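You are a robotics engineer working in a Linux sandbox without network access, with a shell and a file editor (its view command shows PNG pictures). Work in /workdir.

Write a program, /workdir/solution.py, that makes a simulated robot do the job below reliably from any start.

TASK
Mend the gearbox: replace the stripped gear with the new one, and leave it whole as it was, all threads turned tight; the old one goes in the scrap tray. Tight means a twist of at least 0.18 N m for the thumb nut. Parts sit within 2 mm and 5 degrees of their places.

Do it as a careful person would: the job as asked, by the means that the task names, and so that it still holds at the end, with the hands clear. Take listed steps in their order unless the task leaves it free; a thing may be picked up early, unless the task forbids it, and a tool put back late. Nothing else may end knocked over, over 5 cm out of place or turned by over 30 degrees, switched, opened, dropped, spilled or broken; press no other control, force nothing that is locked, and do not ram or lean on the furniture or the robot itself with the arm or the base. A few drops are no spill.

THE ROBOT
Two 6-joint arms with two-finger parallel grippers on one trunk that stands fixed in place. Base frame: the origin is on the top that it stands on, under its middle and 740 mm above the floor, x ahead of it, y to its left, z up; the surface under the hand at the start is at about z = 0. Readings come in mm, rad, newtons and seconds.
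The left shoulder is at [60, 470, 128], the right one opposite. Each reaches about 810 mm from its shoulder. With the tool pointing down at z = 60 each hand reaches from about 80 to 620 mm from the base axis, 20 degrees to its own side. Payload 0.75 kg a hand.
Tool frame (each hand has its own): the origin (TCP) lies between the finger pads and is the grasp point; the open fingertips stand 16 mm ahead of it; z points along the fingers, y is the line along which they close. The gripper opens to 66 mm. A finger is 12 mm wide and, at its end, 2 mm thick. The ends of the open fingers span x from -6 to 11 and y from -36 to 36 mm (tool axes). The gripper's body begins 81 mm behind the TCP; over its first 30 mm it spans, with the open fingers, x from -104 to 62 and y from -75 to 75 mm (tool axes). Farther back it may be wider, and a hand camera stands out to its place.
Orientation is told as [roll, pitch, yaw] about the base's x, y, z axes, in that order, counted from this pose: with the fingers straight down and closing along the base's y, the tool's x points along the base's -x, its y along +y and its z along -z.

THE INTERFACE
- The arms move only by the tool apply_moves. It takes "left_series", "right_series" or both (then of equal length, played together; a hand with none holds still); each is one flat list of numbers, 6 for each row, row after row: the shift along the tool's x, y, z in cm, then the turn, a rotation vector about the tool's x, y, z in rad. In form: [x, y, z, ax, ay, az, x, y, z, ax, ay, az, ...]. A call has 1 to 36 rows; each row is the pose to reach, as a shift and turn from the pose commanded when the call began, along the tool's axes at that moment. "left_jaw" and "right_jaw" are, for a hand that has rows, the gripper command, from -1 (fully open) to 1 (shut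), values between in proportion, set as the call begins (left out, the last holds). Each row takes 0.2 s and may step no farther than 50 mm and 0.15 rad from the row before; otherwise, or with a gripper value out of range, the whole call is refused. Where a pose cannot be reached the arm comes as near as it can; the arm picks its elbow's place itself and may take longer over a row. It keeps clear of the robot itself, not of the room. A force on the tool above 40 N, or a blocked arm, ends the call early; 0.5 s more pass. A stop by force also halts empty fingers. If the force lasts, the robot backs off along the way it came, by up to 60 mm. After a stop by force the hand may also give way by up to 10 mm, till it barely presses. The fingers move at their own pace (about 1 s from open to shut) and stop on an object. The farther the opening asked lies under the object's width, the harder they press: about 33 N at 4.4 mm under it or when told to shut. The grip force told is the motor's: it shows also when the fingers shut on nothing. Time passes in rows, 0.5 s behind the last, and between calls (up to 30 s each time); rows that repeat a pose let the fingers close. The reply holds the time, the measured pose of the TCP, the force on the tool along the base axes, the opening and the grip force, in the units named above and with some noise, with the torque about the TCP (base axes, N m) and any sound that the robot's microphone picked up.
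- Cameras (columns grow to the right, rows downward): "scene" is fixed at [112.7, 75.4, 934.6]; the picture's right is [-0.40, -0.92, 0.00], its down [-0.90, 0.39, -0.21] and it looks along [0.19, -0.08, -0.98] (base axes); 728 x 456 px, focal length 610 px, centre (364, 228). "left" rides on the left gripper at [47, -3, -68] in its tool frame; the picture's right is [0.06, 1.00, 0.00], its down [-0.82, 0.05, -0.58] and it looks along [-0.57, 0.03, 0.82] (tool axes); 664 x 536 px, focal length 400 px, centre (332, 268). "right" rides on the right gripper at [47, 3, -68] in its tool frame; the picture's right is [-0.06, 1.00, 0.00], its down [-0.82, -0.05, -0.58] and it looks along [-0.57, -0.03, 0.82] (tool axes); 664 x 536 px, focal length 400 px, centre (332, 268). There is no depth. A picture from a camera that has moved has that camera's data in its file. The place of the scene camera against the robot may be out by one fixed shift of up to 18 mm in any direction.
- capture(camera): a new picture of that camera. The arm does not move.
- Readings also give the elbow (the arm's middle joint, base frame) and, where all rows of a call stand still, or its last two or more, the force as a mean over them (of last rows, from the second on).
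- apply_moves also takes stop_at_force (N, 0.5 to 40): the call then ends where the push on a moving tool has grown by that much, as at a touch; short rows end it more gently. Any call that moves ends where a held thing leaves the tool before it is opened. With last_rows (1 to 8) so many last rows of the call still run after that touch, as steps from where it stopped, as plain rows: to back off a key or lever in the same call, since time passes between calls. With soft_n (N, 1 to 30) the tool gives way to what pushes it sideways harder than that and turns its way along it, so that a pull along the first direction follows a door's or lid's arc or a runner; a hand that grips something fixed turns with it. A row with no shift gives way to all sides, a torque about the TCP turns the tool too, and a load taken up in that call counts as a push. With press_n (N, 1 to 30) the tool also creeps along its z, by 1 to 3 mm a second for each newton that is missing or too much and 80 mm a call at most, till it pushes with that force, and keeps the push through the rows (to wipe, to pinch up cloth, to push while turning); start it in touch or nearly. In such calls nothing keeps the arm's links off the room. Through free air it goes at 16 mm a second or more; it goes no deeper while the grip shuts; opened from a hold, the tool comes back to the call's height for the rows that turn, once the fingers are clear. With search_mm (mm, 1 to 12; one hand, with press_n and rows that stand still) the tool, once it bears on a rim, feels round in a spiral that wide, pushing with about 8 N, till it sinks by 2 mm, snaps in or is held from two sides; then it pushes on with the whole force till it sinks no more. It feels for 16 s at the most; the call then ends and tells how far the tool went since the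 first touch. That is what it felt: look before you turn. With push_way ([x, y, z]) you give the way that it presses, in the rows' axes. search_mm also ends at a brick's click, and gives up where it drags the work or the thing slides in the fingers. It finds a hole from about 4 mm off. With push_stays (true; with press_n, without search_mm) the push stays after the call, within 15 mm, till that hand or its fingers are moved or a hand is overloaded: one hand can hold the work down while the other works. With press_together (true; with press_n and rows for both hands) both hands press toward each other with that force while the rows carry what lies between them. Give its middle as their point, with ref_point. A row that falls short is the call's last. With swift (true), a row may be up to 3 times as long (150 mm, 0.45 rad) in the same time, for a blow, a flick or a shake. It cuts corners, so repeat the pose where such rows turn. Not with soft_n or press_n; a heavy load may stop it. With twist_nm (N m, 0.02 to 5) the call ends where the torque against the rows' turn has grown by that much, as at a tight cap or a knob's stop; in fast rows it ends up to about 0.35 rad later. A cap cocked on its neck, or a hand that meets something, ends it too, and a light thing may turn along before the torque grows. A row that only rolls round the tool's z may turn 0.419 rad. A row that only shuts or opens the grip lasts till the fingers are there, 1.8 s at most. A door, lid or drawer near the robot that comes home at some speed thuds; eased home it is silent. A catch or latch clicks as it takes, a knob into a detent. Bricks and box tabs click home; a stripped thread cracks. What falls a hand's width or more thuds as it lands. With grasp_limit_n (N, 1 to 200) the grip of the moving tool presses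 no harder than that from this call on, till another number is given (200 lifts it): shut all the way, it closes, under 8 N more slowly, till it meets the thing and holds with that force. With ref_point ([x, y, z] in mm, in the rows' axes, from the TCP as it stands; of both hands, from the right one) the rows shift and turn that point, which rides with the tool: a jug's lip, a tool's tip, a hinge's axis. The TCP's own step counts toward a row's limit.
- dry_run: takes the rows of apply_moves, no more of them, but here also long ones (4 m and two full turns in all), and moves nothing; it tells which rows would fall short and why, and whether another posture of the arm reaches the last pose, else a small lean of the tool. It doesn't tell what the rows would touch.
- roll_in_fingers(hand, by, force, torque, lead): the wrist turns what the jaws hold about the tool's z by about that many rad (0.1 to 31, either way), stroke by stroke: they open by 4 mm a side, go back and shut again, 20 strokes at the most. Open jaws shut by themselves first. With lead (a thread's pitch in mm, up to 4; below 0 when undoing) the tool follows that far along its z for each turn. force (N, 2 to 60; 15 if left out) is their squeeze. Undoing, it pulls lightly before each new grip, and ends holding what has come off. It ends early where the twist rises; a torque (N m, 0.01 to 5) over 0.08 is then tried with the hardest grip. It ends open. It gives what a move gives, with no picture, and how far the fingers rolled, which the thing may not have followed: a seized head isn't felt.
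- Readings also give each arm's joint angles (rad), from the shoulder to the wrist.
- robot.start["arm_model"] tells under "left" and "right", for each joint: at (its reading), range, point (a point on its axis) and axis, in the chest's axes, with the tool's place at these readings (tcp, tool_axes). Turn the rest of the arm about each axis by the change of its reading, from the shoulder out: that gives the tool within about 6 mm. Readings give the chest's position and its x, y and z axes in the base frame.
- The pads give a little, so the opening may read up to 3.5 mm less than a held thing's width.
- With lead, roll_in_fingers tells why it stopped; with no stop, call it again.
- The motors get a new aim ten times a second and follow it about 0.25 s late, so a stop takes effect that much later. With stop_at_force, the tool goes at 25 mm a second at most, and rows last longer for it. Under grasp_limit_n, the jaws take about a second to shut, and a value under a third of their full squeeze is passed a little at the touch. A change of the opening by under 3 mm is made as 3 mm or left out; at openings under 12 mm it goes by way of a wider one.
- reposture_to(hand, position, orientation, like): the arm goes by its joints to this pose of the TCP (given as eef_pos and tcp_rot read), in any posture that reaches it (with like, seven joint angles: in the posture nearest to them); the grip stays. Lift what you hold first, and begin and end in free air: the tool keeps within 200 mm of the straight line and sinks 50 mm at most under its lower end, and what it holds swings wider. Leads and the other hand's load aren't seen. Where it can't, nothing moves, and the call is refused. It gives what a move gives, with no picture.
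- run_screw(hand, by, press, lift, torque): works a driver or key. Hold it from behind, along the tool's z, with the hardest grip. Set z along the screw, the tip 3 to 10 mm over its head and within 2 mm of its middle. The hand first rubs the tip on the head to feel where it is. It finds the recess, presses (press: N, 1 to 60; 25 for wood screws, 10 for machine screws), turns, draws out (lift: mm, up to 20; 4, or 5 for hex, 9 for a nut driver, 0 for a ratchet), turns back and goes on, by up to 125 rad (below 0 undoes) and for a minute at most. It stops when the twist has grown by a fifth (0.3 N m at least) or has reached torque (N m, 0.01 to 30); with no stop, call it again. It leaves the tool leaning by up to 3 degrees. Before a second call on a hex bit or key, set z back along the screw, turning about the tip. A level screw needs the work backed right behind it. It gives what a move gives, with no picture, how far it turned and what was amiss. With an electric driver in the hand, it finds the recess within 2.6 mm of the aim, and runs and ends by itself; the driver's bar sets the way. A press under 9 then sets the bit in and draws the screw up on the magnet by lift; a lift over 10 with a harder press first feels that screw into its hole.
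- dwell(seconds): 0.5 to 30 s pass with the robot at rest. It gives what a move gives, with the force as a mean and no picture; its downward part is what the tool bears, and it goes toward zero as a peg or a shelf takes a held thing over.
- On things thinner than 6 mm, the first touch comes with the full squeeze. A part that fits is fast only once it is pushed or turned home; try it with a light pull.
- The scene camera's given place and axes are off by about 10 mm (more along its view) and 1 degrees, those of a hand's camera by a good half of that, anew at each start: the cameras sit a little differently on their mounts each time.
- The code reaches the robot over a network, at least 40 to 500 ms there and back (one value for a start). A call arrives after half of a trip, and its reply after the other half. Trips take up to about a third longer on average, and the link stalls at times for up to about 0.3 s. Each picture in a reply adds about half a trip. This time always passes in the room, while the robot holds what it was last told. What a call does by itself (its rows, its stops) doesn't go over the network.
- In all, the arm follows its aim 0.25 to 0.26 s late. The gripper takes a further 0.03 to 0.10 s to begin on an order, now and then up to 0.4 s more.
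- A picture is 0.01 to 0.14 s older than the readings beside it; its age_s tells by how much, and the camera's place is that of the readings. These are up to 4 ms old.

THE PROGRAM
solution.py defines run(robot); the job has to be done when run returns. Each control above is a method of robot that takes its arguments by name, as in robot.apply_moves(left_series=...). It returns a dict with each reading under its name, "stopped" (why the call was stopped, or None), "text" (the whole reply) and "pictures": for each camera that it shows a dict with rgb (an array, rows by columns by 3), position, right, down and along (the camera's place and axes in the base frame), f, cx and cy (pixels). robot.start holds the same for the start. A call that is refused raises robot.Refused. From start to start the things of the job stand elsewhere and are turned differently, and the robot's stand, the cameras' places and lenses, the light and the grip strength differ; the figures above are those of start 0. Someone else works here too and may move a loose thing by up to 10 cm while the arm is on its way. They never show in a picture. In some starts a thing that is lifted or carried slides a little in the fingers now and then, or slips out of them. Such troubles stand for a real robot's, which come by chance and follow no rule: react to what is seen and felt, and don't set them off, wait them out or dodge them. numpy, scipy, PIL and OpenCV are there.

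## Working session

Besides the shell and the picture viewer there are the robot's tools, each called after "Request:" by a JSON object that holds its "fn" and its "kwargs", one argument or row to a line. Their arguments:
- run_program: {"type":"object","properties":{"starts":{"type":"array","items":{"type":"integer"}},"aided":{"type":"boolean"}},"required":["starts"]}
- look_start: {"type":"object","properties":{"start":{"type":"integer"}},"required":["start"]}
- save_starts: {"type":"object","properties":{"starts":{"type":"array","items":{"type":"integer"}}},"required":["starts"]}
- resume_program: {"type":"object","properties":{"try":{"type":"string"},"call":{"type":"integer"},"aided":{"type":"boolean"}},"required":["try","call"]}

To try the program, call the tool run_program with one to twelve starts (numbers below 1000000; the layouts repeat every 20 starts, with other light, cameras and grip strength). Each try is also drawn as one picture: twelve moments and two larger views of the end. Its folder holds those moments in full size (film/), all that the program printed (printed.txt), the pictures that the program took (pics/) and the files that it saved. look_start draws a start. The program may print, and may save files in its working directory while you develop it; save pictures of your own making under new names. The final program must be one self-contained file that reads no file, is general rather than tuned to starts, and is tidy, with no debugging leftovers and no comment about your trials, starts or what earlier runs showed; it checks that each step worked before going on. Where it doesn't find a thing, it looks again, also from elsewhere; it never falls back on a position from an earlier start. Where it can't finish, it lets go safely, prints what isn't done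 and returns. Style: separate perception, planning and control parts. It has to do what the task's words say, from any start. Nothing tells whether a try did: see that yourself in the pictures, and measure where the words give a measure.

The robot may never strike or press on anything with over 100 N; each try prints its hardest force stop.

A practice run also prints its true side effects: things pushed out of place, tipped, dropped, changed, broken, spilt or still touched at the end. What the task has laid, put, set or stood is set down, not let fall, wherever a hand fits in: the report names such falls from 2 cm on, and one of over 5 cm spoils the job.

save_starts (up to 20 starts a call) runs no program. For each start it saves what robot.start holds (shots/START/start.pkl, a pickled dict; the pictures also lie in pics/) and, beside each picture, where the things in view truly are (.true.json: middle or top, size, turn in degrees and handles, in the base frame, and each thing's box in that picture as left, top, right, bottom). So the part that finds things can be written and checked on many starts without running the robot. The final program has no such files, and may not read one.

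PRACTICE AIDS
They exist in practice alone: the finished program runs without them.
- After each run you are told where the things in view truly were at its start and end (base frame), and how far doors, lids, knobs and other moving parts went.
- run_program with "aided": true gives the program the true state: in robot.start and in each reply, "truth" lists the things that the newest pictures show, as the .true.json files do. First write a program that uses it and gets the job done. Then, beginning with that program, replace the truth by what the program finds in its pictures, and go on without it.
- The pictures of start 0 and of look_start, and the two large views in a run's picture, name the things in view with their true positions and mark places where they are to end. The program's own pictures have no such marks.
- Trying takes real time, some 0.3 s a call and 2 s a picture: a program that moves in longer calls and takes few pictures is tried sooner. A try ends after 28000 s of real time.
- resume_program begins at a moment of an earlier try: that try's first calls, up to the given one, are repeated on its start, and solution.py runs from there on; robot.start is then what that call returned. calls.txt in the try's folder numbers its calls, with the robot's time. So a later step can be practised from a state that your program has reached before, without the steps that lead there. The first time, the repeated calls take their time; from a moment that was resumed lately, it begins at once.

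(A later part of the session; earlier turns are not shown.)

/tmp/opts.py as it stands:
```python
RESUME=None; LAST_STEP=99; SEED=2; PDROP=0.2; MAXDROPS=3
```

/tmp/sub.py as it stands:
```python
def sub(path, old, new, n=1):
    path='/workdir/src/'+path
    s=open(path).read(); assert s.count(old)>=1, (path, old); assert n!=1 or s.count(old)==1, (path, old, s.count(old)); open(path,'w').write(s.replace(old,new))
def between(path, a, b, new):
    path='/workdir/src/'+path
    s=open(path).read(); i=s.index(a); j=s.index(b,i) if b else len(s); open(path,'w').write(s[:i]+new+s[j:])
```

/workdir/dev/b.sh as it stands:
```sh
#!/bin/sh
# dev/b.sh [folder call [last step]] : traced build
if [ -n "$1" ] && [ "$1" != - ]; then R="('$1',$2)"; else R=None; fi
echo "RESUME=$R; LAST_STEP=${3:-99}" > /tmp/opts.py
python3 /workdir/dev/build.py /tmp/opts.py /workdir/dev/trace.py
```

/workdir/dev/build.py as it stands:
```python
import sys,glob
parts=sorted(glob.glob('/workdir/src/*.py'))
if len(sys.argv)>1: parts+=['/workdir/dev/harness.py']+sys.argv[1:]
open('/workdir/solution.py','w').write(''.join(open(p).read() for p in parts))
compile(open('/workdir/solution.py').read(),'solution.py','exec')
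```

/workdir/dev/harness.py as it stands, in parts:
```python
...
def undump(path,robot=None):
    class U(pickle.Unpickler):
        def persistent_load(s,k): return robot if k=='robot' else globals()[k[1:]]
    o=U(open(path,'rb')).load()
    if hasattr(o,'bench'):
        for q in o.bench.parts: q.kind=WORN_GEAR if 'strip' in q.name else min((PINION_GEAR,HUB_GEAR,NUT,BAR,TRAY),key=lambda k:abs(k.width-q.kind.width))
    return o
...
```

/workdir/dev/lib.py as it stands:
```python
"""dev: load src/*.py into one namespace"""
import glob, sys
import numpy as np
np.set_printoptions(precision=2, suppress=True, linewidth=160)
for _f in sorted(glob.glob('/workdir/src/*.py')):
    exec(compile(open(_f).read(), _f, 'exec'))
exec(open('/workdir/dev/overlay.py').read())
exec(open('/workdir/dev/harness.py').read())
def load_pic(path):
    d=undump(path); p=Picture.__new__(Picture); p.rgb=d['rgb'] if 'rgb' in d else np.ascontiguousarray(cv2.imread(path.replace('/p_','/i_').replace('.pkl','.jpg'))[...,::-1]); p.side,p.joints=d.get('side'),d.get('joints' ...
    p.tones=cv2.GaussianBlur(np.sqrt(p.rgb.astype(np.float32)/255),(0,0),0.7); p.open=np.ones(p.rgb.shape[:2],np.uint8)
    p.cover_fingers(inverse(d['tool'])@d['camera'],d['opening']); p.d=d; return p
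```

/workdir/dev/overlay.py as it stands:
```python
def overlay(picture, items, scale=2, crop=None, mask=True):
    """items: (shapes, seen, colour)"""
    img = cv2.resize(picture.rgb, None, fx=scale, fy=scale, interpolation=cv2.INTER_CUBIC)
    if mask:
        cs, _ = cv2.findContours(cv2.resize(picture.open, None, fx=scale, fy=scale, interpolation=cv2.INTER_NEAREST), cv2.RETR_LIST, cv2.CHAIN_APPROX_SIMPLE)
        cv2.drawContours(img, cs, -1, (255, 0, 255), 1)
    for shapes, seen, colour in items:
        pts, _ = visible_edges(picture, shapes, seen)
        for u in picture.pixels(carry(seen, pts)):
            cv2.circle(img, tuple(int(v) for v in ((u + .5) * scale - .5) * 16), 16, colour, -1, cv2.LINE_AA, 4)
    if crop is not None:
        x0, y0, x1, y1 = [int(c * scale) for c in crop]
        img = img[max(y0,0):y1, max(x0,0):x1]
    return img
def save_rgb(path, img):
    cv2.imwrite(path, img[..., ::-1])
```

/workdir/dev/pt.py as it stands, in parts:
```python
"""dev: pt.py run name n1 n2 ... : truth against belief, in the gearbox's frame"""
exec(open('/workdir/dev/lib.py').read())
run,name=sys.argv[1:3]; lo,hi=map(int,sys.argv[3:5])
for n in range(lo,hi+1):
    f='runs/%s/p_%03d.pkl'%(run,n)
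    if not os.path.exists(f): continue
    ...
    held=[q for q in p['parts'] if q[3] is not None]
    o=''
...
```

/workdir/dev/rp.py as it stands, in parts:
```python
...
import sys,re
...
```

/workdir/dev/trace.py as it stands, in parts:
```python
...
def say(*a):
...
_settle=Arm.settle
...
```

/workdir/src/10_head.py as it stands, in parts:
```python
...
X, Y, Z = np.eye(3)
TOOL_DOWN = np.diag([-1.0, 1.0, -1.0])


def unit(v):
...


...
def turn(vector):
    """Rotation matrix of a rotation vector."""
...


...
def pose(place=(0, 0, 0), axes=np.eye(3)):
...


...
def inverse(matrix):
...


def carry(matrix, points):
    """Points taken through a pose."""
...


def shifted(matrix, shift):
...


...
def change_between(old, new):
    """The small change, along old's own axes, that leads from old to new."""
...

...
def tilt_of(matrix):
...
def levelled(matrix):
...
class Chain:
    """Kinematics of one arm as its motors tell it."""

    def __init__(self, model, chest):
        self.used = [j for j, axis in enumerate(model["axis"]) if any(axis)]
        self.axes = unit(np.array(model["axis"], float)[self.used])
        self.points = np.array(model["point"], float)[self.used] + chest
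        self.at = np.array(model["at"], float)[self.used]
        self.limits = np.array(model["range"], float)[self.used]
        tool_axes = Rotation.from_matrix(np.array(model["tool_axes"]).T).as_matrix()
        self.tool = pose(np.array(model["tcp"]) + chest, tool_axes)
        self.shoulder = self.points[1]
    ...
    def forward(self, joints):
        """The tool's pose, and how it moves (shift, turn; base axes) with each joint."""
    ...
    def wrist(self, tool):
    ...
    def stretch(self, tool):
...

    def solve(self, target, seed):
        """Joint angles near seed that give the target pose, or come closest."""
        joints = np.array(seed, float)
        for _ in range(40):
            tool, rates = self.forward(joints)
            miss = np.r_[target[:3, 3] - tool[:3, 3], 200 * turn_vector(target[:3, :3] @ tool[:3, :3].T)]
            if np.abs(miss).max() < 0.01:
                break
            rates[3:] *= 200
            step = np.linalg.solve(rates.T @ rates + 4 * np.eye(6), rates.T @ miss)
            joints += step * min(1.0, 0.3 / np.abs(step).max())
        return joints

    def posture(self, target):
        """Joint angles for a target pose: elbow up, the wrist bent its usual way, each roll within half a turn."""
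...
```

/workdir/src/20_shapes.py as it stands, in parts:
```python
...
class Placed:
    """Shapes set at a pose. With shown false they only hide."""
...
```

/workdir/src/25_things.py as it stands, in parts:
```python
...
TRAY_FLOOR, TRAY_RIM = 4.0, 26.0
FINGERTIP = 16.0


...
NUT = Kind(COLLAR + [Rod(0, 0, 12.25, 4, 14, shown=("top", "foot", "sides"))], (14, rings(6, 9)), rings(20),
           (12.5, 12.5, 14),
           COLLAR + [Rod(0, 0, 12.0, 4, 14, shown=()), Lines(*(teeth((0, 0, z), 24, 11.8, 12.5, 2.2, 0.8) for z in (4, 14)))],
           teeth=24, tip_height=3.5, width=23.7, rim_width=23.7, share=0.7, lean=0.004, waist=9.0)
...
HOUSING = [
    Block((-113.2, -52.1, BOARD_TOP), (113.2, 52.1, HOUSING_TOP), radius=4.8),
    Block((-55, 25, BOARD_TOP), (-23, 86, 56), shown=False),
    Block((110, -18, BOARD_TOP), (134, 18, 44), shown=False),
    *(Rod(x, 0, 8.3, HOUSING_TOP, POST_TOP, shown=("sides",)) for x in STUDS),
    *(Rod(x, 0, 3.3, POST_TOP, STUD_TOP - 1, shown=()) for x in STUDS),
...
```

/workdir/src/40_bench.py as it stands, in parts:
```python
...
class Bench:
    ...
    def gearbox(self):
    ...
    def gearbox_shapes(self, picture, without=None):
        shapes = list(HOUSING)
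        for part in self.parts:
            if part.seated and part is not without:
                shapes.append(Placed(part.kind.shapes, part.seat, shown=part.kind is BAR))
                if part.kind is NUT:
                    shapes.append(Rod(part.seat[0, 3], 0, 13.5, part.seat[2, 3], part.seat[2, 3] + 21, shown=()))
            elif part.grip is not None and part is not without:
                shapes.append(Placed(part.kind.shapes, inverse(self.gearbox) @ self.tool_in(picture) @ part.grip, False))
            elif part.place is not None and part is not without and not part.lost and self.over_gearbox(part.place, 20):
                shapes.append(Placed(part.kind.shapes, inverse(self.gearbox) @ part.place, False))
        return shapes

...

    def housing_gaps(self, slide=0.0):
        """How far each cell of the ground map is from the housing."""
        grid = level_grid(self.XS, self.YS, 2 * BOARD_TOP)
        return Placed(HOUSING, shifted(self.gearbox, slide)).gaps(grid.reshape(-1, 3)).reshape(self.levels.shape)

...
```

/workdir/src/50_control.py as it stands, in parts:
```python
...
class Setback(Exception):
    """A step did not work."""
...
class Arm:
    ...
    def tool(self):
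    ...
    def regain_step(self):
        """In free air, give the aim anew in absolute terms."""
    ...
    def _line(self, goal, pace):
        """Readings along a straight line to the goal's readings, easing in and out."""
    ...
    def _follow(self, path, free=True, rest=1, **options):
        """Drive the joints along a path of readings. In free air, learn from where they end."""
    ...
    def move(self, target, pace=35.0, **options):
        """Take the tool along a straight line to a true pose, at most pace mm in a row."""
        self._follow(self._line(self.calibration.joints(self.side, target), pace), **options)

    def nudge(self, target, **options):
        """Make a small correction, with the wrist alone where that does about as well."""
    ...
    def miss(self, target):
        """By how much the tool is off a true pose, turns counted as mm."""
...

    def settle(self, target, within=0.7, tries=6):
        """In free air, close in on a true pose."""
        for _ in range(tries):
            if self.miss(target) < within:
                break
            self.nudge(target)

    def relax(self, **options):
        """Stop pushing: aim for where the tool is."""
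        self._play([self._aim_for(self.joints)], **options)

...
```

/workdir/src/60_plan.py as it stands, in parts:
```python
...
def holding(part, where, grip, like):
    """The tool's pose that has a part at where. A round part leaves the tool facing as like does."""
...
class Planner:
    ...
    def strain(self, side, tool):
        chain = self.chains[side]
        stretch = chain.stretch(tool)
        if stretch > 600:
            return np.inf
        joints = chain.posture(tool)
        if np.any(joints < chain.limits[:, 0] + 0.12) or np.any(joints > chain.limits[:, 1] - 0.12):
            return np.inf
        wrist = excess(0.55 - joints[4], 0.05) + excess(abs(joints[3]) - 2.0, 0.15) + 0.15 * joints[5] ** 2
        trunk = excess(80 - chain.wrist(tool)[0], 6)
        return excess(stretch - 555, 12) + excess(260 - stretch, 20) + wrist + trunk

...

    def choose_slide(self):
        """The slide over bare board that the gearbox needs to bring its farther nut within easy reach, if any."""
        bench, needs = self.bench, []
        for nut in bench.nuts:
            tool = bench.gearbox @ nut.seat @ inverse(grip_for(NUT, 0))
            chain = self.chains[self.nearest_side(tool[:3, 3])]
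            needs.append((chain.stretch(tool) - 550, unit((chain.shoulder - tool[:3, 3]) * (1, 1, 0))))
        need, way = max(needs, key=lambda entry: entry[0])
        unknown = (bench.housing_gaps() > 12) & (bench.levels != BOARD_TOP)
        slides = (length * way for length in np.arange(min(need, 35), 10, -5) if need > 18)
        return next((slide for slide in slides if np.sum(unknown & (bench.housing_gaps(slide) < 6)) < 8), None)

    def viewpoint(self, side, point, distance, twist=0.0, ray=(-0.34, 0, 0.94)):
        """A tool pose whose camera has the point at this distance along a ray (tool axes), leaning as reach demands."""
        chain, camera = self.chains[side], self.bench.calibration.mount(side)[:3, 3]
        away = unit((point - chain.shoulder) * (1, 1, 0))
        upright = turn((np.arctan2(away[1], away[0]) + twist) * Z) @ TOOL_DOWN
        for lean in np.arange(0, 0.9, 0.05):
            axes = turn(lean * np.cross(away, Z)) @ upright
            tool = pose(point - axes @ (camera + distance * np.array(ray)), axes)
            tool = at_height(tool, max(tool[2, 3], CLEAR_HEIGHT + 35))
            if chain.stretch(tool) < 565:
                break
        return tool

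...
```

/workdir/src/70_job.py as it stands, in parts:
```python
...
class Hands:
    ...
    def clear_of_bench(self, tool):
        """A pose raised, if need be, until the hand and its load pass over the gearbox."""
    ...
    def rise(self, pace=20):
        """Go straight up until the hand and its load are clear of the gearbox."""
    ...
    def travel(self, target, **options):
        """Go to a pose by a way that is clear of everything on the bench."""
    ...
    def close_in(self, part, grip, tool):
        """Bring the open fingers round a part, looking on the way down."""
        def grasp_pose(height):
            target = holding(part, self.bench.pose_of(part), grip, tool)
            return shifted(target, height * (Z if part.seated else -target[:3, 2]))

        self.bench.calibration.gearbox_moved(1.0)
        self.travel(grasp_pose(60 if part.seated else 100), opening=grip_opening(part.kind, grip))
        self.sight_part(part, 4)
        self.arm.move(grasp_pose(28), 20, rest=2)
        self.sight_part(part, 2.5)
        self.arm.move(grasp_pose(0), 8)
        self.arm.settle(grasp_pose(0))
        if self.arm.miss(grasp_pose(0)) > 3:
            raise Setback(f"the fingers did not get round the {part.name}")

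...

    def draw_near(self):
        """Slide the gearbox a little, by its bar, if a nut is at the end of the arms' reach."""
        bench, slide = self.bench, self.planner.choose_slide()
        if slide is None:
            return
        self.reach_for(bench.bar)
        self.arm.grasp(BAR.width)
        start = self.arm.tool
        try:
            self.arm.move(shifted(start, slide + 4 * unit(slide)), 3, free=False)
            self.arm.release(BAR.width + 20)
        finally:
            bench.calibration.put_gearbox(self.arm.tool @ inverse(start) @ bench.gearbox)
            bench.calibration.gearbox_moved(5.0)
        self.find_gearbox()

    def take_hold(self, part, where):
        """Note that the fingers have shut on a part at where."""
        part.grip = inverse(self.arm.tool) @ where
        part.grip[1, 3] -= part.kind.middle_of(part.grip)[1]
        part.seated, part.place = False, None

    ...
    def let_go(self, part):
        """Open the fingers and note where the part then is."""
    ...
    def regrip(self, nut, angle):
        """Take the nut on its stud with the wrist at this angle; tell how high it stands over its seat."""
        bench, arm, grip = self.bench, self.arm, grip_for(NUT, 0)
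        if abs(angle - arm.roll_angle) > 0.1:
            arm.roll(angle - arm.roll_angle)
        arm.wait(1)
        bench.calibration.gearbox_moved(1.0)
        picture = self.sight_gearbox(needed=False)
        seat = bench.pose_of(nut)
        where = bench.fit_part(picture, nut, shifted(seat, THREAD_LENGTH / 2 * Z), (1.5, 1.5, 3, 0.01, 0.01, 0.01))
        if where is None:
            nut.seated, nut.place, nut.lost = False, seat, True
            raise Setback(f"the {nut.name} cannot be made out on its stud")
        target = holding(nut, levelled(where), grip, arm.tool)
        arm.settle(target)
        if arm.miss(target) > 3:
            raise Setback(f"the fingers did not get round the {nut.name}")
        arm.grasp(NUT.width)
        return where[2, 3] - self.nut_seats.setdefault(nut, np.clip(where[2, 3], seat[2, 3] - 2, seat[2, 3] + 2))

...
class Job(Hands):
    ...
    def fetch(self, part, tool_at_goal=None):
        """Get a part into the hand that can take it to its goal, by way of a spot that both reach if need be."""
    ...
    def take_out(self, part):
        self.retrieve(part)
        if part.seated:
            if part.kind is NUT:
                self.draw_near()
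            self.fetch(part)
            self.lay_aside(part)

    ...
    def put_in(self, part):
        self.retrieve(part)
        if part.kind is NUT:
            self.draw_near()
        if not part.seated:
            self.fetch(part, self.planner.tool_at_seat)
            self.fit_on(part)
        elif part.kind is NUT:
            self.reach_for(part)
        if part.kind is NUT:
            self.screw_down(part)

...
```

```bash
cd /workdir; cat dev/trace.py; cat dev/x22.py dev/d.sh; cat runs/03[678]_start*/trace.txt | grep -a " settle " | awk '{print $4,$5,$NF}' > /tmp/s.txt; python3 - <<'E'
import numpy as np
a=np.loadtxt('/tmp/s.txt'); a=a[a[:,0]>0]
for lo,hi in ((0,400),(400,450),(450,500),(500,530),(530,550),(550,565),(565,575),(575,582),(582,610)):
    b=a[(a[:,2]>=lo)&(a[:,2]<hi)]
    if len(b): print(lo,hi,len(b),'tries %.1f'%b[:,0].mean(),'six %.2f'%(b[:,0]==6).mean(),'miss>1.5 %.3f'%(b[:,1]>1.5).mean(),'>3 %.3f'%(b[:,1]>3).mean())
E
```

```text
# ---------------------------------------------------------------- dev tracing (writes trace.txt; stdout stays short)
import traceback
_T=open('trace.txt','w'); _R=[None]
def say(*a):
    _T.write('#%d t%.0f '%(_R[0].n,_R[0].last.get('t',0))+' '.join(str(x) for x in a)+'\n'); _T.flush()
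def _short(x):
    if isinstance(x,Part): return x.name
    if isinstance(x,np.ndarray) and x.shape==(4,4): return str(x[:3,3].round(1))
    if isinstance(x,np.ndarray) and x.shape==(3,): return str(x.round(1))
    if isinstance(x,(float,np.floating)): return '%.2f'%x
    if isinstance(x,(str,bool,int,np.bool_)) or x is None: return str(x)
    return ''
def _wrap(cls,name,before=False,after=True):
    f=getattr(cls,name)
    def g(s,*a,**k):
        if before: say('>',name,*map(_short,a))
        try: r=f(s,*a,**k)
        except Setback as e:
            if not getattr(e,'said',0): say('!!',name,e); e.said=1
            raise
        if after: say(' ',name,*map(_short,a),'=',*(map(_short,r) if isinstance(r,tuple) else [_short(r)]),*_LAST); _LAST.clear()
        return r
    setattr(cls,name,g)
_LAST=[]
def _fitwrap(name):
    f=globals()[name]
    def g(p,shapes,expected,doubt,*a):
        n=len(_LAST); fit=f(p,shapes,expected,doubt,*a); d=change_between(expected,fit.seen); del _LAST[n:]
        _LAST.append('[%.2f n%d c%.0f d(%.1f %.1f %.1f|%.1f %.1f)]'%(fit.share,fit.count,fit.cost,*d[:3],*np.degrees(d[3:5]))); return fit
    globals()[name]=g
_fitwrap('fit_shapes'); _fitwrap('fit_thing')
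for _n in ('see_gearbox','fit_part','find_lying','see_fingers','see_astray'): _wrap(Bench,_n)
for _n in ('pick_up','lay_aside','lay_in_tray','fit_on','unscrew','screw_down','find','find_gearbox','draw_near','recover','let_go','hand_over','tip_down','examine','inspect'): _wrap(Job if _n in ('recover','inspect') else Hands,_n,True,False)
for _n in ('regrip','tighten'): _wrap(Hands,_n)
for _n in ('choose_grasp','choose_spot','choose_rescue','choose_slide'): _wrap(Planner,_n)
_roll=Arm.roll
def _roll2(a,angle,*r,**k):
    b=a.roll_angle; ok=_roll(a,angle,*r,**k)
    if abs(angle)<.1: _T.write(' %.2f/%.2f'%(a.roll_angle,a.twist))
    elif k: say('  roll %.2f -> %.2f'%(b,a.roll_angle),ok,'twist %.2f'%a.twist)
    return ok
Arm.roll=_roll2
_look=Arm.look
def _look2(a):
    p=_look(a); job=_JOB[0]; n=a.robot.n
    dump('p_%03d.pkl'%n,dict(middle=p.middle,f=p.focal,camera=p.camera,tool=a.tool,opening=a.opening,box=job.bench.gearbox,side=a.side,joints=a.joints,truth=a.robot.truth,png=_PN[0],cal=a.calibration,parts=[(q.name,q.seated,q.place,q.grip,q.lost) for q in job.bench.parts]))
    cv2.imwrite('i_%03d.jpg'%n,p.rgb[...,::-1],[cv2.IMWRITE_JPEG_QUALITY,97])
    return p
Arm.look=_look2; _PN=[0]; _JOB=[None]
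_settle=Arm.settle
def _settle2(a,t,*r,**k):
    n=a.robot.n; _settle(a,t,*r,**k); say('  settle',a.robot.n-n,'%.2f'%a.miss(t),'stretch %.0f'%a.chain.stretch(t))
Arm.settle=_settle2
_persist=Job.persist
def _persist2(job,step,*a,**k):
    at=[i for i,(n,s,g) in enumerate(job.steps()) if s==step and g==a]
    if not at: return _persist(job,step,*a,**k)
    job.at=at[0]; job.arm.wait(1)
    dump('ck_%d.pkl'%_R[0].n,job); say('== STEP',job.at,step.__name__,*map(_short,a),'CK')
    return _persist(job,step,*a,**k)
Job.persist=_persist2
_wp=Bench.weigh_pose
def _wp2(b,*a):
    n=len(_LAST); r=_wp(b,*a); del _LAST[n:]; return r
Bench.weigh_pose=_wp2
def _report(job):
    for side in SIDES:
        try: job.look_at(side,job.bench.gearbox[:3,3],330)
        except Exception as e: print('report',e)
    job.rest()
def run(robot):
    t0=time.time()
    if RESUME:
        robot=_R[0]=Spy(robot,RESUME[1]); job=_JOB[0]=undump('/workdir/runs/%s/ck_%d.pkl'%RESUME,robot); first=job.at
    else:
        robot=_R[0]=Spy(robot); job=_JOB[0]=Job(robot); first=0
    try:
        for name,step,a in list(job.steps())[first:LAST_STEP+1]:
            if not job.persist(step,*a): print('Not done:',name); break
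        else:
            if LAST_STEP<99: job.at=LAST_STEP+1; job.arm.wait(1); dump('ck_%d.pkl'%robot.n,job); say('== END CK')
        if not job.persist(job.withdraw,tries=3): job.persist(job.abandon,tries=2)
    except Exception: print(traceback.format_exc()[-700:])
    print('real %.0f s'%(time.time()-t0))
_rise=Hands.rise
def _rise2(h,*a):
    z=h.arm.tool[2,3]; _rise(h,*a); d=h.clear_of_bench(h.arm.tool)[2,3]-h.arm.tool[2,3]
    if d>6.01: say('RISE short %.1f from %.0f'%(d,z))
Hands.rise=_rise2

# ---------------------------------------------------------------- dev: random drops during the whole job
_th=Hands.take_hold; _RND=[None]; _ND=[0]
def _th2(h,part,where):
    _th(h,part,where); r=_R[0]
    if _RND[0] is None: _RND[0]=random.Random(int(abs(r.start['left_eef_pos'][0]*1000+r.start['right_eef_pos'][1]*77))+SEED)
    rnd=_RND[0]; _D['at']=None
    if _ND[0]<MAXDROPS and rnd.random()<PDROP:
        _D['at']=rnd.choice((rnd.randrange(2,9),rnd.randrange(2,9),rnd.randrange(5,30),rnd.randrange(10,50))); _ND[0]+=1
Hands.take_hold=_th2
Hands.find=(lambda f: lambda s,p: (f(s,p),_told(s,p))[0])(Hands.find)
def _told(job,part):
    b=job.bench; w=b.pose_of(part); keep=part.place; part.place=w; t=true_part(_R[0],part); part.place=keep
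    say('FOUND',part.name,carry(inverse(b.gearbox),carry(w,part.kind.size[2]/2*Z)).round(0),'%.0f'%np.degrees(tilt_of(w)),'seated'*part.seated,'TRUE',t and carry(inverse(b.gearbox),t['centre']).round(0),t and t.get('tilt'))
#!/bin/bash
# d.sh seed pdrop maxdrops [run call] : traced build with own random drops
cd /workdir
if [ -n "$4" ]; then R="('$4',$5)"; else R=None; fi
echo "RESUME=$R; LAST_STEP=99; SEED=$1; PDROP=$2; MAXDROPS=$3" > /tmp/opts.py
python3 dev/build.py /tmp/opts.py dev/trace.py dev/drops.py dev/x22.py
0 400 148 tries 2.8 six 0.17 miss>1.5 0.007 >3 0.000
400 450 236 tries 3.2 six 0.24 miss>1.5 0.013 >3 0.000
450 500 355 tries 3.1 six 0.23 miss>1.5 0.020 >3 0.000
500 530 295 tries 3.5 six 0.31 miss>1.5 0.031 >3 0.000
530 550 225 tries 3.8 six 0.34 miss>1.5 0.053 >3 0.004
550 565 234 tries 3.9 six 0.37 miss>1.5 0.064 >3 0.013
565 575 32 tries 3.6 six 0.31 miss>1.5 0.062 >3 0.000
575 582 47 tries 4.0 six 0.38 miss>1.5 0.064 >3 0.000
582 610 71 tries 4.4 six 0.45 miss>1.5 0.155 >3 0.070
```

```bash
cd /workdir; python3 - <<'E'
exec(open('/workdir/dev/lib.py').read())
for run,ns in (('037_start199',(806,814,820,840)),('038_start219',range(725,760)),('038_start239',range(810,840)),('036_start179',range(150,200))):
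    for n in ns:
        f='runs/%s/p_%03d.pkl'%(run,n)
        if not os.path.exists(f): continue
        p=undump(f); c=p['cal']; s=p['side']; ch=c.chains[s]
        print(run,n,s,p['joints'].round(2),'read stretch %.0f'%ch.stretch(ch.forward(p['joints'])[0]),'cal %.0f'%ch.stretch(p['tool']),'foot',c.state[c.slots[s]][6:9].round(1),'z %.0f tilt %.1f'%(p['tool'][2,3],180-np.degrees(tilt_of(p['tool']))))
print(ch.limits)
E
grep -a -A1 "^#838 " runs/037_start199/replies.txt | cut -c1-900;  grep -a -A1 "^#837 " runs/037_start199/replies.txt | cut -c1-900
```

```text
037_start199 806 right [ 0.97  0.8   0.68  0.02  1.7  -0.56] read stretch 588 cal 591 foot [0.3 2.1 2.5] z 119 tilt 0.1
037_start199 814 right [ 0.97  0.79  0.7   0.02  1.68 -0.56] read stretch 587 cal 589 foot [0.3 2.1 2.4] z 119 tilt 0.4
037_start199 820 right [ 0.97  0.79  0.72  0.02  1.66 -2.9 ] read stretch 585 cal 588 foot [0.3 2.1 2.4] z 111 tilt 0.2
037_start199 840 right [ 1.01  0.76  0.75  0.04  1.6  -2.9 ] read stretch 583 cal 586 foot [0.3 2.1 2.3] z 121 tilt 3.9
038_start219 726 right [ 1.05  0.33  1.42  0.02  1.43 -0.52] read stretch 495 cal 501 foot [0.3 2.  0.1] z 135 tilt 0.9
038_start219 730 right [ 0.96  0.79  0.62  0.03  1.77 -0.6 ] read stretch 592 cal 595 foot [0.3 2.  0.1] z 141 tilt 0.4
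038_start219 733 right [ 0.96  0.78  0.69  0.03  1.72 -0.6 ] read stretch 587 cal 591 foot [ 0.2  2.  -0.1] z 129 tilt 0.6
038_start219 739 right [ 0.96  0.77  0.73  0.03  1.68 -0.6 ] read stretch 584 cal 587 foot [0.2 2.1 0.1] z 119 tilt 0.4
038_start219 745 right [ 0.96  0.77  0.72  0.03  1.69 -2.89] read stretch 585 cal 589 foot [0.2 2.1 0. ] z 121 tilt 0.9
038_start219 756 right [ 0.96  0.77  0.74  0.03  1.67 -2.9 ] read stretch 584 cal 587 foot [0.2 2.1 0. ] z 118 tilt 0.2
038_start239 810 right [ 0.96  0.79  0.62  0.02  1.76 -0.57] read stretch 592 cal 595 foot [0.3 2.4 0.1] z 142 tilt 0.4
038_start239 817 right [ 0.96  0.78  0.69  0.03  1.7  -0.57] read stretch 587 cal 590 foot [0.3 2.4 0.1] z 128 tilt 0.3
038_start239 825 right [ 0.96  0.77  0.73  0.03  1.67 -0.57] read stretch 584 cal 587 foot [0.2 2.4 0.2] z 119 tilt 0.3
038_start239 831 right [ 0.96  0.77  0.74  0.04  1.65 -2.9 ] read stretch 584 cal 587 foot [0.2 2.4 0.1] z 120 tilt 1.1
036_start179 158 right [0.97 0.78 0.74 0.02 1.65 2.9 ] read stretch 584 cal 587 foot [0.3 2.3 1.4] z 114 tilt 0.3
036_start179 168 right [0.97 0.78 0.72 0.02 1.67 2.9 ] read stretch 586 cal 589 foot [0.3 2.3 1.3] z 117 tilt 0.2
036_start179 181 right [0.97 0.78 0.73 0.02 1.67 2.9 ] read stretch 584 cal 588 foot [0.3 2.3 1.3] z 113 tilt 0.8
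036_start179 195 right [0.97 0.78 0.73 0.02 1.67 2.89] read stretch 585 cal 588 foot [0.3 2.3 1.3] z 116 tilt 0.5
[[-3.05  3.05]
 [-1.82  1.22]
 [ 0.03  3.11]
 [-3.05  3.05]
 [-1.83  2.2 ]
 [-3.05  3.05]]
#838 apply_moves {'right_series': '15 rows last [0.0, 0.0, 0.0, 0.0, 0.0, 0.48998]'}
   t: 1362.8 | eef_pos: [346.9, 6.2, 124.6] | tcp_rot: [-0.049, 0.023, -2.376] | wrist_force: [-7.4, 0.0, 0.2] | ft_torque: [-0.02, 0.05, -0.1] | gripper_width: 34.1 | grasp_force: 0.1 | joint angles: [1.014, 0.759, 0.0, 0.747, 0.042, 1.6, -2.894]
#837 apply_moves {'right_series': '3 rows last [0.0, 0.0, 0.0, 0.0, 0.0, 0.0]', 'right_jaw': -0.051515151515151514}
   t: 1359.2 | eef_pos: [370.5, -10.2, 122.8] | tcp_rot: [-0.014, 0.021, -1.923] | wrist_force: [-3.7, -4.6, -1.3] | mean force: [-3.31, -4.85, -1.97] | ft_torque: [0.04, -0.03, -0.01] | gripper_width: 34.8 | grasp_force: 0.0 | joint angles: [0.97, 0.775, 0.0, 0.724, 0.019, 1.627, 2.894]
```

```bash
cd /workdir; cp -r src dev/old/src_038; python3 - <<'E'
exec(open('/workdir/dev/sub.py').read())
between('70_job.py','    def draw_near(self):','    def take_hold(self, part, where):','')
sub('70_job.py','''            if part.kind is NUT:
                self.draw_near()
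            self.fetch(part)''','''            self.fetch(part)''')
sub('70_job.py','''        if part.kind is NUT:
            self.draw_near()
        if not part.seated:''','''        if not part.seated:''')
between('60_plan.py','    def choose_slide(self):','    def viewpoint(self','')
sub('40_bench.py','def housing_gaps(self, slide=0.0):','def housing_gaps(self):')
sub('40_bench.py','Placed(HOUSING, shifted(self.gearbox, slide)).gaps','Placed(HOUSING, self.gearbox).gaps')
sub('10_head.py','''    def solve(self, target, seed):''','''    def eased(self, tool):
        """A pose leant about the fingertips as far as it takes to keep the arm from straightening out."""
        over, tip = self.stretch(tool) - self.FULL_STRETCH, pose(FINGERTIP * Z)
        if over <= 0:
            return tool
        axis = np.cross(Z, unit(self.wrist(tool) - self.shoulder) @ tool[:3, :3])
        lean = min(over / (self.wrist_length + FINGERTIP) / np.linalg.norm(axis), 0.2)
        return tool @ tip @ pose(axes=turn(lean * unit(axis))) @ inverse(tip)

    def solve(self, target, seed):''')
sub('10_head.py','''    """Kinematics of one arm as its motors tell it."""
''','''    """Kinematics of one arm as its motors tell it."""
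    FULL_STRETCH = 584.0    # from shoulder to wrist; beyond it the arm steers badly
''')
sub('10_head.py','''TOOL_DOWN = np.diag([-1.0, 1.0, -1.0])
''','''TOOL_DOWN = np.diag([-1.0, 1.0, -1.0])
FINGERTIP = 16.0
''')
sub('25_things.py','''FINGERTIP = 16.0
''','')
sub('50_control.py','''self._follow(self._line(self.calibration.joints(self.side, target), pace), **options)''','''self._follow(self._line(self.calibration.joints(self.side, self.chain.eased(target)), pace), **options)''')
between('50_control.py','    def settle(self, target','    def relax(self','''    def settle(self, target, within=0.7):
        """In free air, close in on a true pose, asking less the longer it takes; tell the miss that is left."""
        target = self.chain.eased(target)
        for attempt in range(12):
            if self.miss(target) < within * max(1, attempt / 3.5):
                break
            self.nudge(target)
        return self.miss(target)

''')
sub('70_job.py','''        self.arm.settle(grasp_pose(0))
        if self.arm.miss(grasp_pose(0)) > 3:''','''        if self.arm.settle(grasp_pose(0)) > 3:''')
sub('70_job.py','''        target = holding(nut, levelled(where), grip, arm.tool)
        arm.settle(target)
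        if arm.miss(target) > 3:''','''        if arm.settle(holding(nut, levelled(where), grip, arm.tool)) > 3:''')
sub('60_plan.py','''        if stretch > 600:
            return np.inf
        joints = chain.posture(tool)''','''        if stretch > 610:
            return np.inf
        joints = chain.posture(chain.eased(tool))''')
s=open('dev/trace.py').read()
s=s.replace("'draw_near',","").replace(",'choose_slide'","")
s=s.replace("n=a.robot.n; _settle(a,t,*r,**k); say('  settle',a.robot.n-n,'%.2f'%a.miss(t),'stretch %.0f'%a.chain.stretch(t))","n=a.robot.n; m=_settle(a,t,*r,**k); say('  settle',a.robot.n-n,'%.2f'%m,'stretch %.0f'%a.chain.stretch(t)); return m")
open('dev/trace.py','w').write(s)
E
cat dev/sub.py; grep -n "def \|^class " src/70_job.py | sed -n 18,28p; python3 - <<'E'
exec(open('/workdir/dev/lib.py').read())
p=undump('runs/038_start219/p_730.pkl'); ch=p['cal'].chains['right']
for dz in (-30,0,30,60):
    t=shifted(p['tool'],dz*Z); e=ch.eased(t); print(ch.stretch(t).round(1),ch.stretch(e).round(1),np.degrees(change_between(t,e)[3:]).round(1),(carry(e,16*Z)-carry(t,16*Z)).round(2))
E
python3 dev/t4.py runs/027_start10? 2>&1 | tail -30 | cut -c1-200
```

```text
def sub(path, old, new, n=1):
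    path='/workdir/src/'+path
    s=open(path).read(); assert s.count(old)>=1, (path, old); assert n!=1 or s.count(old)==1, (path, old, s.count(old)); open(path,'w').write(s.replace(old,new))
def between(path, a, b, new):
    path='/workdir/src/'+path
    s=open(path).read(); i=s.index(a); j=s.index(b,i) if b else len(s); open(path,'w').write(s[:i]+new+s[j:])
158:    def sight_part(self, part, sigma):
171:    def close_in(self, part, grip, tool):
173:        def grasp_pose(height):
186:    def reach_for(self, part):
192:    def take_hold(self, part, where):
198:    def pick_up(self, part, side, grip):
213:    def hand_over(self, part):
236:    def let_go(self, part):
241:    def lower_onto(self, part, where, tool):
259:    def tip_down(self, part):
270:    def lay_aside(self, part, next_side=None):
585.4 584.0 [ 0.2 -0.3 -0. ] [0. 0. 0.]
595.5 583.9 [ 1.9 -2.7  0. ] [ 0. -0.  0.]
606.8 583.5 [ 3.8 -5.4 -0. ] [0. 0. 0.]
619.5 582.8 [ 6.1 -8.6 -0. ] [0. 0. 0.]
100 10.1s lefN:L>(358,234) rigN:R>(223,-132) bar:L>(286,240) red:L>(301,348) blu:L>(136,78t) str:L>(136,0t) str:R new:L~0.22 blu:L red:L bar:L~0.15!3 lefN:L rigN:R
101 8.1s lefN:L>(250,261) rigN:R>(277,-129) bar:L>(169,159t) red:L>(307,336) blu:L>(385,186) str:L>(169,3t) str:R new:L blu:L red:L bar:L~0.15!2 lefN:L rigN:R
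102 7.0s lefN:L>(229,243) rigN:R>(223,-78) bar:L>(145,159t) red:L>(235,330) blu:L>(349,252) str:L>(142,3t) str:R new:L blu:L red:L bar:L~0.15!2 lefN:L rigN:R
103 8.7s lefN:L>(346,345) rigN:R>(271,-129) bar:L>(364,282) red:L>(190,78t) blu:L>(169,150t) str:L>(169,-6t) str:R new:L~0.21 blu:L red:L bar:L~0.15!2 lefN:L rigN:R
104 6.1s lefN:L>(274,93) rigN:R>(289,-189) bar:R~0.15>(202,-156t) red:R>(289,-255) blu:R~0.15>(139,-72t) str:L~0.15>(169,0t) str:R new:L~0.06 blu:R~0.15 red:R bar:R~0.15!3>!2 lefN:L rigN:R
105 9.0s lefN:L>(214,246) rigN:R>(283,-114) bar:L>(139,159t) red:L>(313,264) blu:L>(358,33) str:L>(127,3t) str:R new:L blu:L!2 red:L bar:L~0.15!2 lefN:L rigN:R
106 5.8s lefN:L>(352,294) rigN:R!7>(259,-75) bar:L>(229,240) red:L>(364,369) blu:L>(139,153t) str:L>(223,3) str:R new:L blu:L red:L bar:L~0.15!2 lefN:L rigN:R>!7
107 9.9s lefN:L>(223,237) rigN:R>(232,-90) bar:L>(142,168t) red:L>(358,258) blu:L>(130,15t) str:L>(217,-24) str:R new:L blu:L red:L bar:L~0.15!2 lefN:L rigN:R
108 7.4s lefN:L>(394,237) rigN:R!2>(283,-72) bar:L~0.15>(196,156t) red:L~0.15!6>(283,195) blu:L~0.15>(397,309) str:L>(169,0t) str:R new:L~0.14 blu:L~0.15 red:L~0.15>!6 bar:L~0.15!3 lefN:L rigN:R>!2
109 9.2s lefN:R!6>(352,-249) rigN:R>(241,-282) bar:R>(145,-96t) red:R>(142,-249t) blu:R>(421,-279) str:R new:L~0.05>(226,3) new:R blu:R red:R bar:R~0.15!2 lefN:R>!6 rigN:R
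```

```bash
cd /workdir; grep -a -n "RISE" runs/03[78]_start*/trace.txt | cut -c1-120 | head -20; awk '/STEP 3/,/STEP 4/' runs/038_start206/trace.txt | cut -c1-170 | grep -av "see_gearbox\|fit_part" ; python3 dev/rp.py 038_start206 298 312 1 | cut -c1-190; python3 dev/pt.py 038_start206 "bar" 290 345 | cut -c1-200
```

```text
runs/038_start201/trace.txt:205:#342 t591 RISE short 6.8 from 102
runs/038_start201/trace.txt:251:#420 t743 RISE short 6.7 from 78
runs/038_start202/trace.txt:139:#240 t494 RISE short 9.2 from 103
runs/038_start206/trace.txt:31:#47 t127 RISE short 6.5 from 102
runs/038_start206/trace.txt:157:#307 t630 RISE short 8.1 from 109
runs/038_start206/trace.txt:499:#907 t1852 RISE short 6.8 from 30
runs/038_start208/trace.txt:171:#319 t625 RISE short 8.5 from 104
runs/038_start213/trace.txt:139:#263 t466 RISE short 13.8 from 103
runs/038_start213/trace.txt:143:#265 t468 RISE short 7.0 from 128
runs/038_start218/trace.txt:139:#261 t452 RISE short 6.7 from 103
runs/038_start219/trace.txt:409:#725 t1340 RISE short 6.3 from 31
runs/038_start239/trace.txt:31:#46 t110 RISE short 6.2 from 102
runs/038_start239/trace.txt:149:#281 t496 RISE short 12.2 from 103
#290 t592 == STEP 3 take_out bar CK
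#290 t592   choose_grasp bar None = left [ 0.   0.  17.5] None
#290 t592 > pick_up bar left [ 0.   0.  17.5]
#299 t614   settle 2 0.65 stretch 497
#300 t615   settle 0 1.67 stretch 497
#303 t623 > let_go bar
#305 t626 !! pick_up the bar is caught
#305 t626 > recover
#307 t630 RISE short 8.1 from 109
#307 t630 > find bar
#315 t663 > examine bar [331.7  92.2 102.4]
#321 t695   see_astray  bar [332.8  92.1  96.1] = True
#321 t695 FOUND bar [ 1. -1. 99.] 9  TRUE [ 1. -2. 99.] 7
#321 t695   choose_rescue bar = left [ 0.   0.  17.5]
#321 t695 > pick_up bar left [ 0.   0.  17.5]
#326 t713   settle 0 0.53 stretch 512
#327 t714   settle 0 0.45 stretch 512
#331 t721 > lay_aside bar
#331 t721   choose_spot left bar [-0.9 -0.1 18.5] [330.2  92.1 130.1] None = [229. 156.  10.] [229.  156.8  28.5]
#335 t730 > let_go bar
#340 t738 == STEP 4 take_out red gear CK
298 3r -0.046,-0.083,0.13,-0.0024,0.0065,0.018  [331.1,94.0,104.5] F [-1.3,0.3,0.5] T [-0.11,-0.02,0.09] w 49.6 q6 -0.51 
299 3r -0.11,-0.024,-0.34,-0.0029,-0.011,-0.0045  [331.6,92.9,103.0] F [1.3,-2.4,1.7] T [0.09,0.02,0.05] w 49.6 q6 -0.51 
300 1r 0.066,0.01,0.15,0.0013,0.003,-0.0011  [330.9,93.9,101.1] F [1.6,-3.3,0.5] T [0.09,0.0,0.05] w 49.6 q6 -0.51 
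301 4r 0,0,0,0,0,0 j1.0} [331.0,94.9,100.9] F [-1.0,0.7,0.0] T [-0.08,-0.06,-0.02] w 29.6 q6 -0.51 
302 12r 0.18,-0.051,-4,0.00061,0.00066,0.00067  [329.6,93.9,126.5] F [3.2,-6.4,-7.2] T [0.03,-0.11,0.15] w 29.6 q6 -0.51 
303 9r 0.15,0.16,4.6,0.0057,0.013,-0.0043  [330.6,93.9,111.6] F [-2.0,0.0,16.6] T [0.3,0.15,0.07] w 29.6 q6 -0.508 
304 1r -0.21,-0.21,-1.5,-0.0043,-0.017,0.00068  [330.6,94.0,111.9] F [-1.0,1.1,1.5] T [-0.29,-0.04,0.0] w 29.6 q6 -0.508 
305 3r 0,0,0,0,0,0 j-0.38 [330.5,94.4,110.5] F [1.3,-2.5,1.3] T [0.06,0.0,-0.04] w 45.6 q6 -0.508 
306 3r 0,0,0,0,0,0 j-0.74 [330.4,94.5,110.4] F [0.7,0.3,-0.5] T [-0.02,-0.02,-0.03] w 57.6 q6 -0.508 
307 7r 0.029,-0.031,-3.2,-0.0033,-0.0064,0.0029  [328.9,96.9,131.6] F [0.2,-0.5,-3.0] T [-0.03,-0.05,-0.01] w 57.6 q6 -0.508 
308 2r 0.26,-0.12,-0.0049,0.011,0.02,-0.00085  [327.3,98.8,136.2] F [-0.7,2.1,-1.5] T [-0.05,-0.03,-0.02] w 57.6 q6 -0.508 
309 9r 4.6,-2.4,-8.6,-0.00051,-0.019,-0.57 j-1.0} [298.1,139.6,220.4] F [-0.2,-0.5,-1.6] T [-0.04,-0.06,-0.02] w 65.6 q6 0.054 
311 21r -4.6,-6.2,0.53,-0.01,0.0094,-1.5 j-1.0} [283.5,67.2,224.2] F [0.0,0.2,-0.2] T [0.03,0.0,-0.07] w 65.6 q6 1.67 
294  tool [  2.7  -2.3 161.7] []
296  tool [  0.8  -2.5 131.3] []
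310  tool [-48.5 -30.4 219.4] []
312  tool [ 22.9 -49.9 222.7] []
315  tool [-30.5  45.5 226. ] []
317  tool [ -5.1  20.3 225.1] []
319  tool [-18.3 -11.5 222.6] []
321  tool [ 12.5 -17.8 225.1] []
323  tool [ 12.9 -14.5 209.5] []
325  tool [  5.1  -5.1 142.6] []
331 belief [  0.89  -2.64 130.58] tilt [ 6.3 -3. ] tool [  1.7  -3.6 148.6] []
334 belief [ -72.37 -102.41   31.59] tilt [0.1 0.1] tool [ -73.1 -102.4   50.1] []
339  tool [ -72.2 -102.    72.7] []
343  tool [ 40.5   1.5 144.2] []
345  tool [ 38.    0.9 114.4] []
```

```bash
cd /workdir; python3 - <<'E'
exec(open('/workdir/dev/lib.py').read())
import glob,re,collections
D=collections.defaultdict(list)
for run in sorted(glob.glob('runs/03[678]_start*')):
    L=open(run+'/trace.txt',errors='ignore').read().split('\n'); cur=None
    for l in L:
        m=re.match(r'#(\d+) t\d+ > pick_up (.*?) (left|right) \[',l)
        if m: cur=m[2]; continue
        m=re.match(r'#(\d+) t\d+   fit_part  (.*?) \[\s*(\S+)\s+(\S+)\s+(\S+?)\s*\]',l)
        if m and cur and m[2]==cur and float(m[5])>104:
            D[cur.split()[-1]].append(float(m[5])); cur=None
for k,v in D.items(): print(k,len(v),np.percentile(v,[0,5,25,50,75,95,100]).round(1))
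E
```

```text
nut 143 [115.3 117.3 118.9 120.4 121.8 124.  136.2]
bar 68 [110.4 112.3 116.1 120.  121.7 124.4 130.6]
gear 250 [113.7 116.4 119.  120.9 122.2 125.6 145.2]
```

```bash
cd /workdir; python3 - <<'E'
exec(open('/workdir/dev/lib.py').read())
import glob,re,collections
D=collections.defaultdict(list)
for run in sorted(glob.glob('runs/03[678]_start*')):
    L=open(run+'/trace.txt',errors='ignore').read().split('\n'); cur=None
    for l in L:
        m=re.match(r'#(\d+) t\d+ > fit_on (.*)',l)
        if m: cur=m[2].strip(); continue
        m=re.match(r'#(\d+) t\d+   fit_part  (.*?) \[\s*(\S+)\s+(\S+)\s+(\S+?)\s*\]',l)
        if m and cur and m[2]==cur:
            D[cur.split()[-1]].append(float(m[5])); cur=None
for k,v in D.items(): print(k,len(v),np.percentile(v,[0,5,25,50,75,95,100]).round(1))
exec(open('/workdir/dev/sub.py').read())
between('70_job.py','    def rise(self, pace=20):','    def travel(self','''    def rise(self, pace=20):
        """Go straight up until the hand and its load are clear of the gearbox."""
        arm, part = self.arm, self.held
        start, clear = arm.tool, self.clear_of_bench(arm.tool)
        for extra in (0, 8):
            if arm.tool[2, 3] < clear[2, 3] - 6:
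                arm.move(shifted(clear, extra * Z), pace, free=extra > 0)
            if not arm.in_step:
                arm.regain_step()
        if part and arm.tool[2, 3] < clear[2, 3] - 15:
            arm.move(start, 5, free=False)
            self.let_go(part)
            part.lost = part.astray = True
            raise Setback(f"the {part.name} is caught")

''')
E
grep -a "tighten " runs/03[678]_start*/trace.txt | sed 's/.*tighten//' | awk '{print $NF}' | sort | uniq -c
```

```text
gear 99 [ 23.9 117.8 121.6 122.2 122.7 123.8 125.5]
bar 32 [118.8 119.  121.  121.8 122.4 123.2 125.7]
nut 64 [118.2 119.9 121.2 122.1 123.  124.5 127.1]
     11 0.27
     18 0.28
     12 0.29
     12 0.30
      8 0.31
      2 0.33
```

```bash
cd /workdir; dev/b.sh
```

```text
(no output)
```

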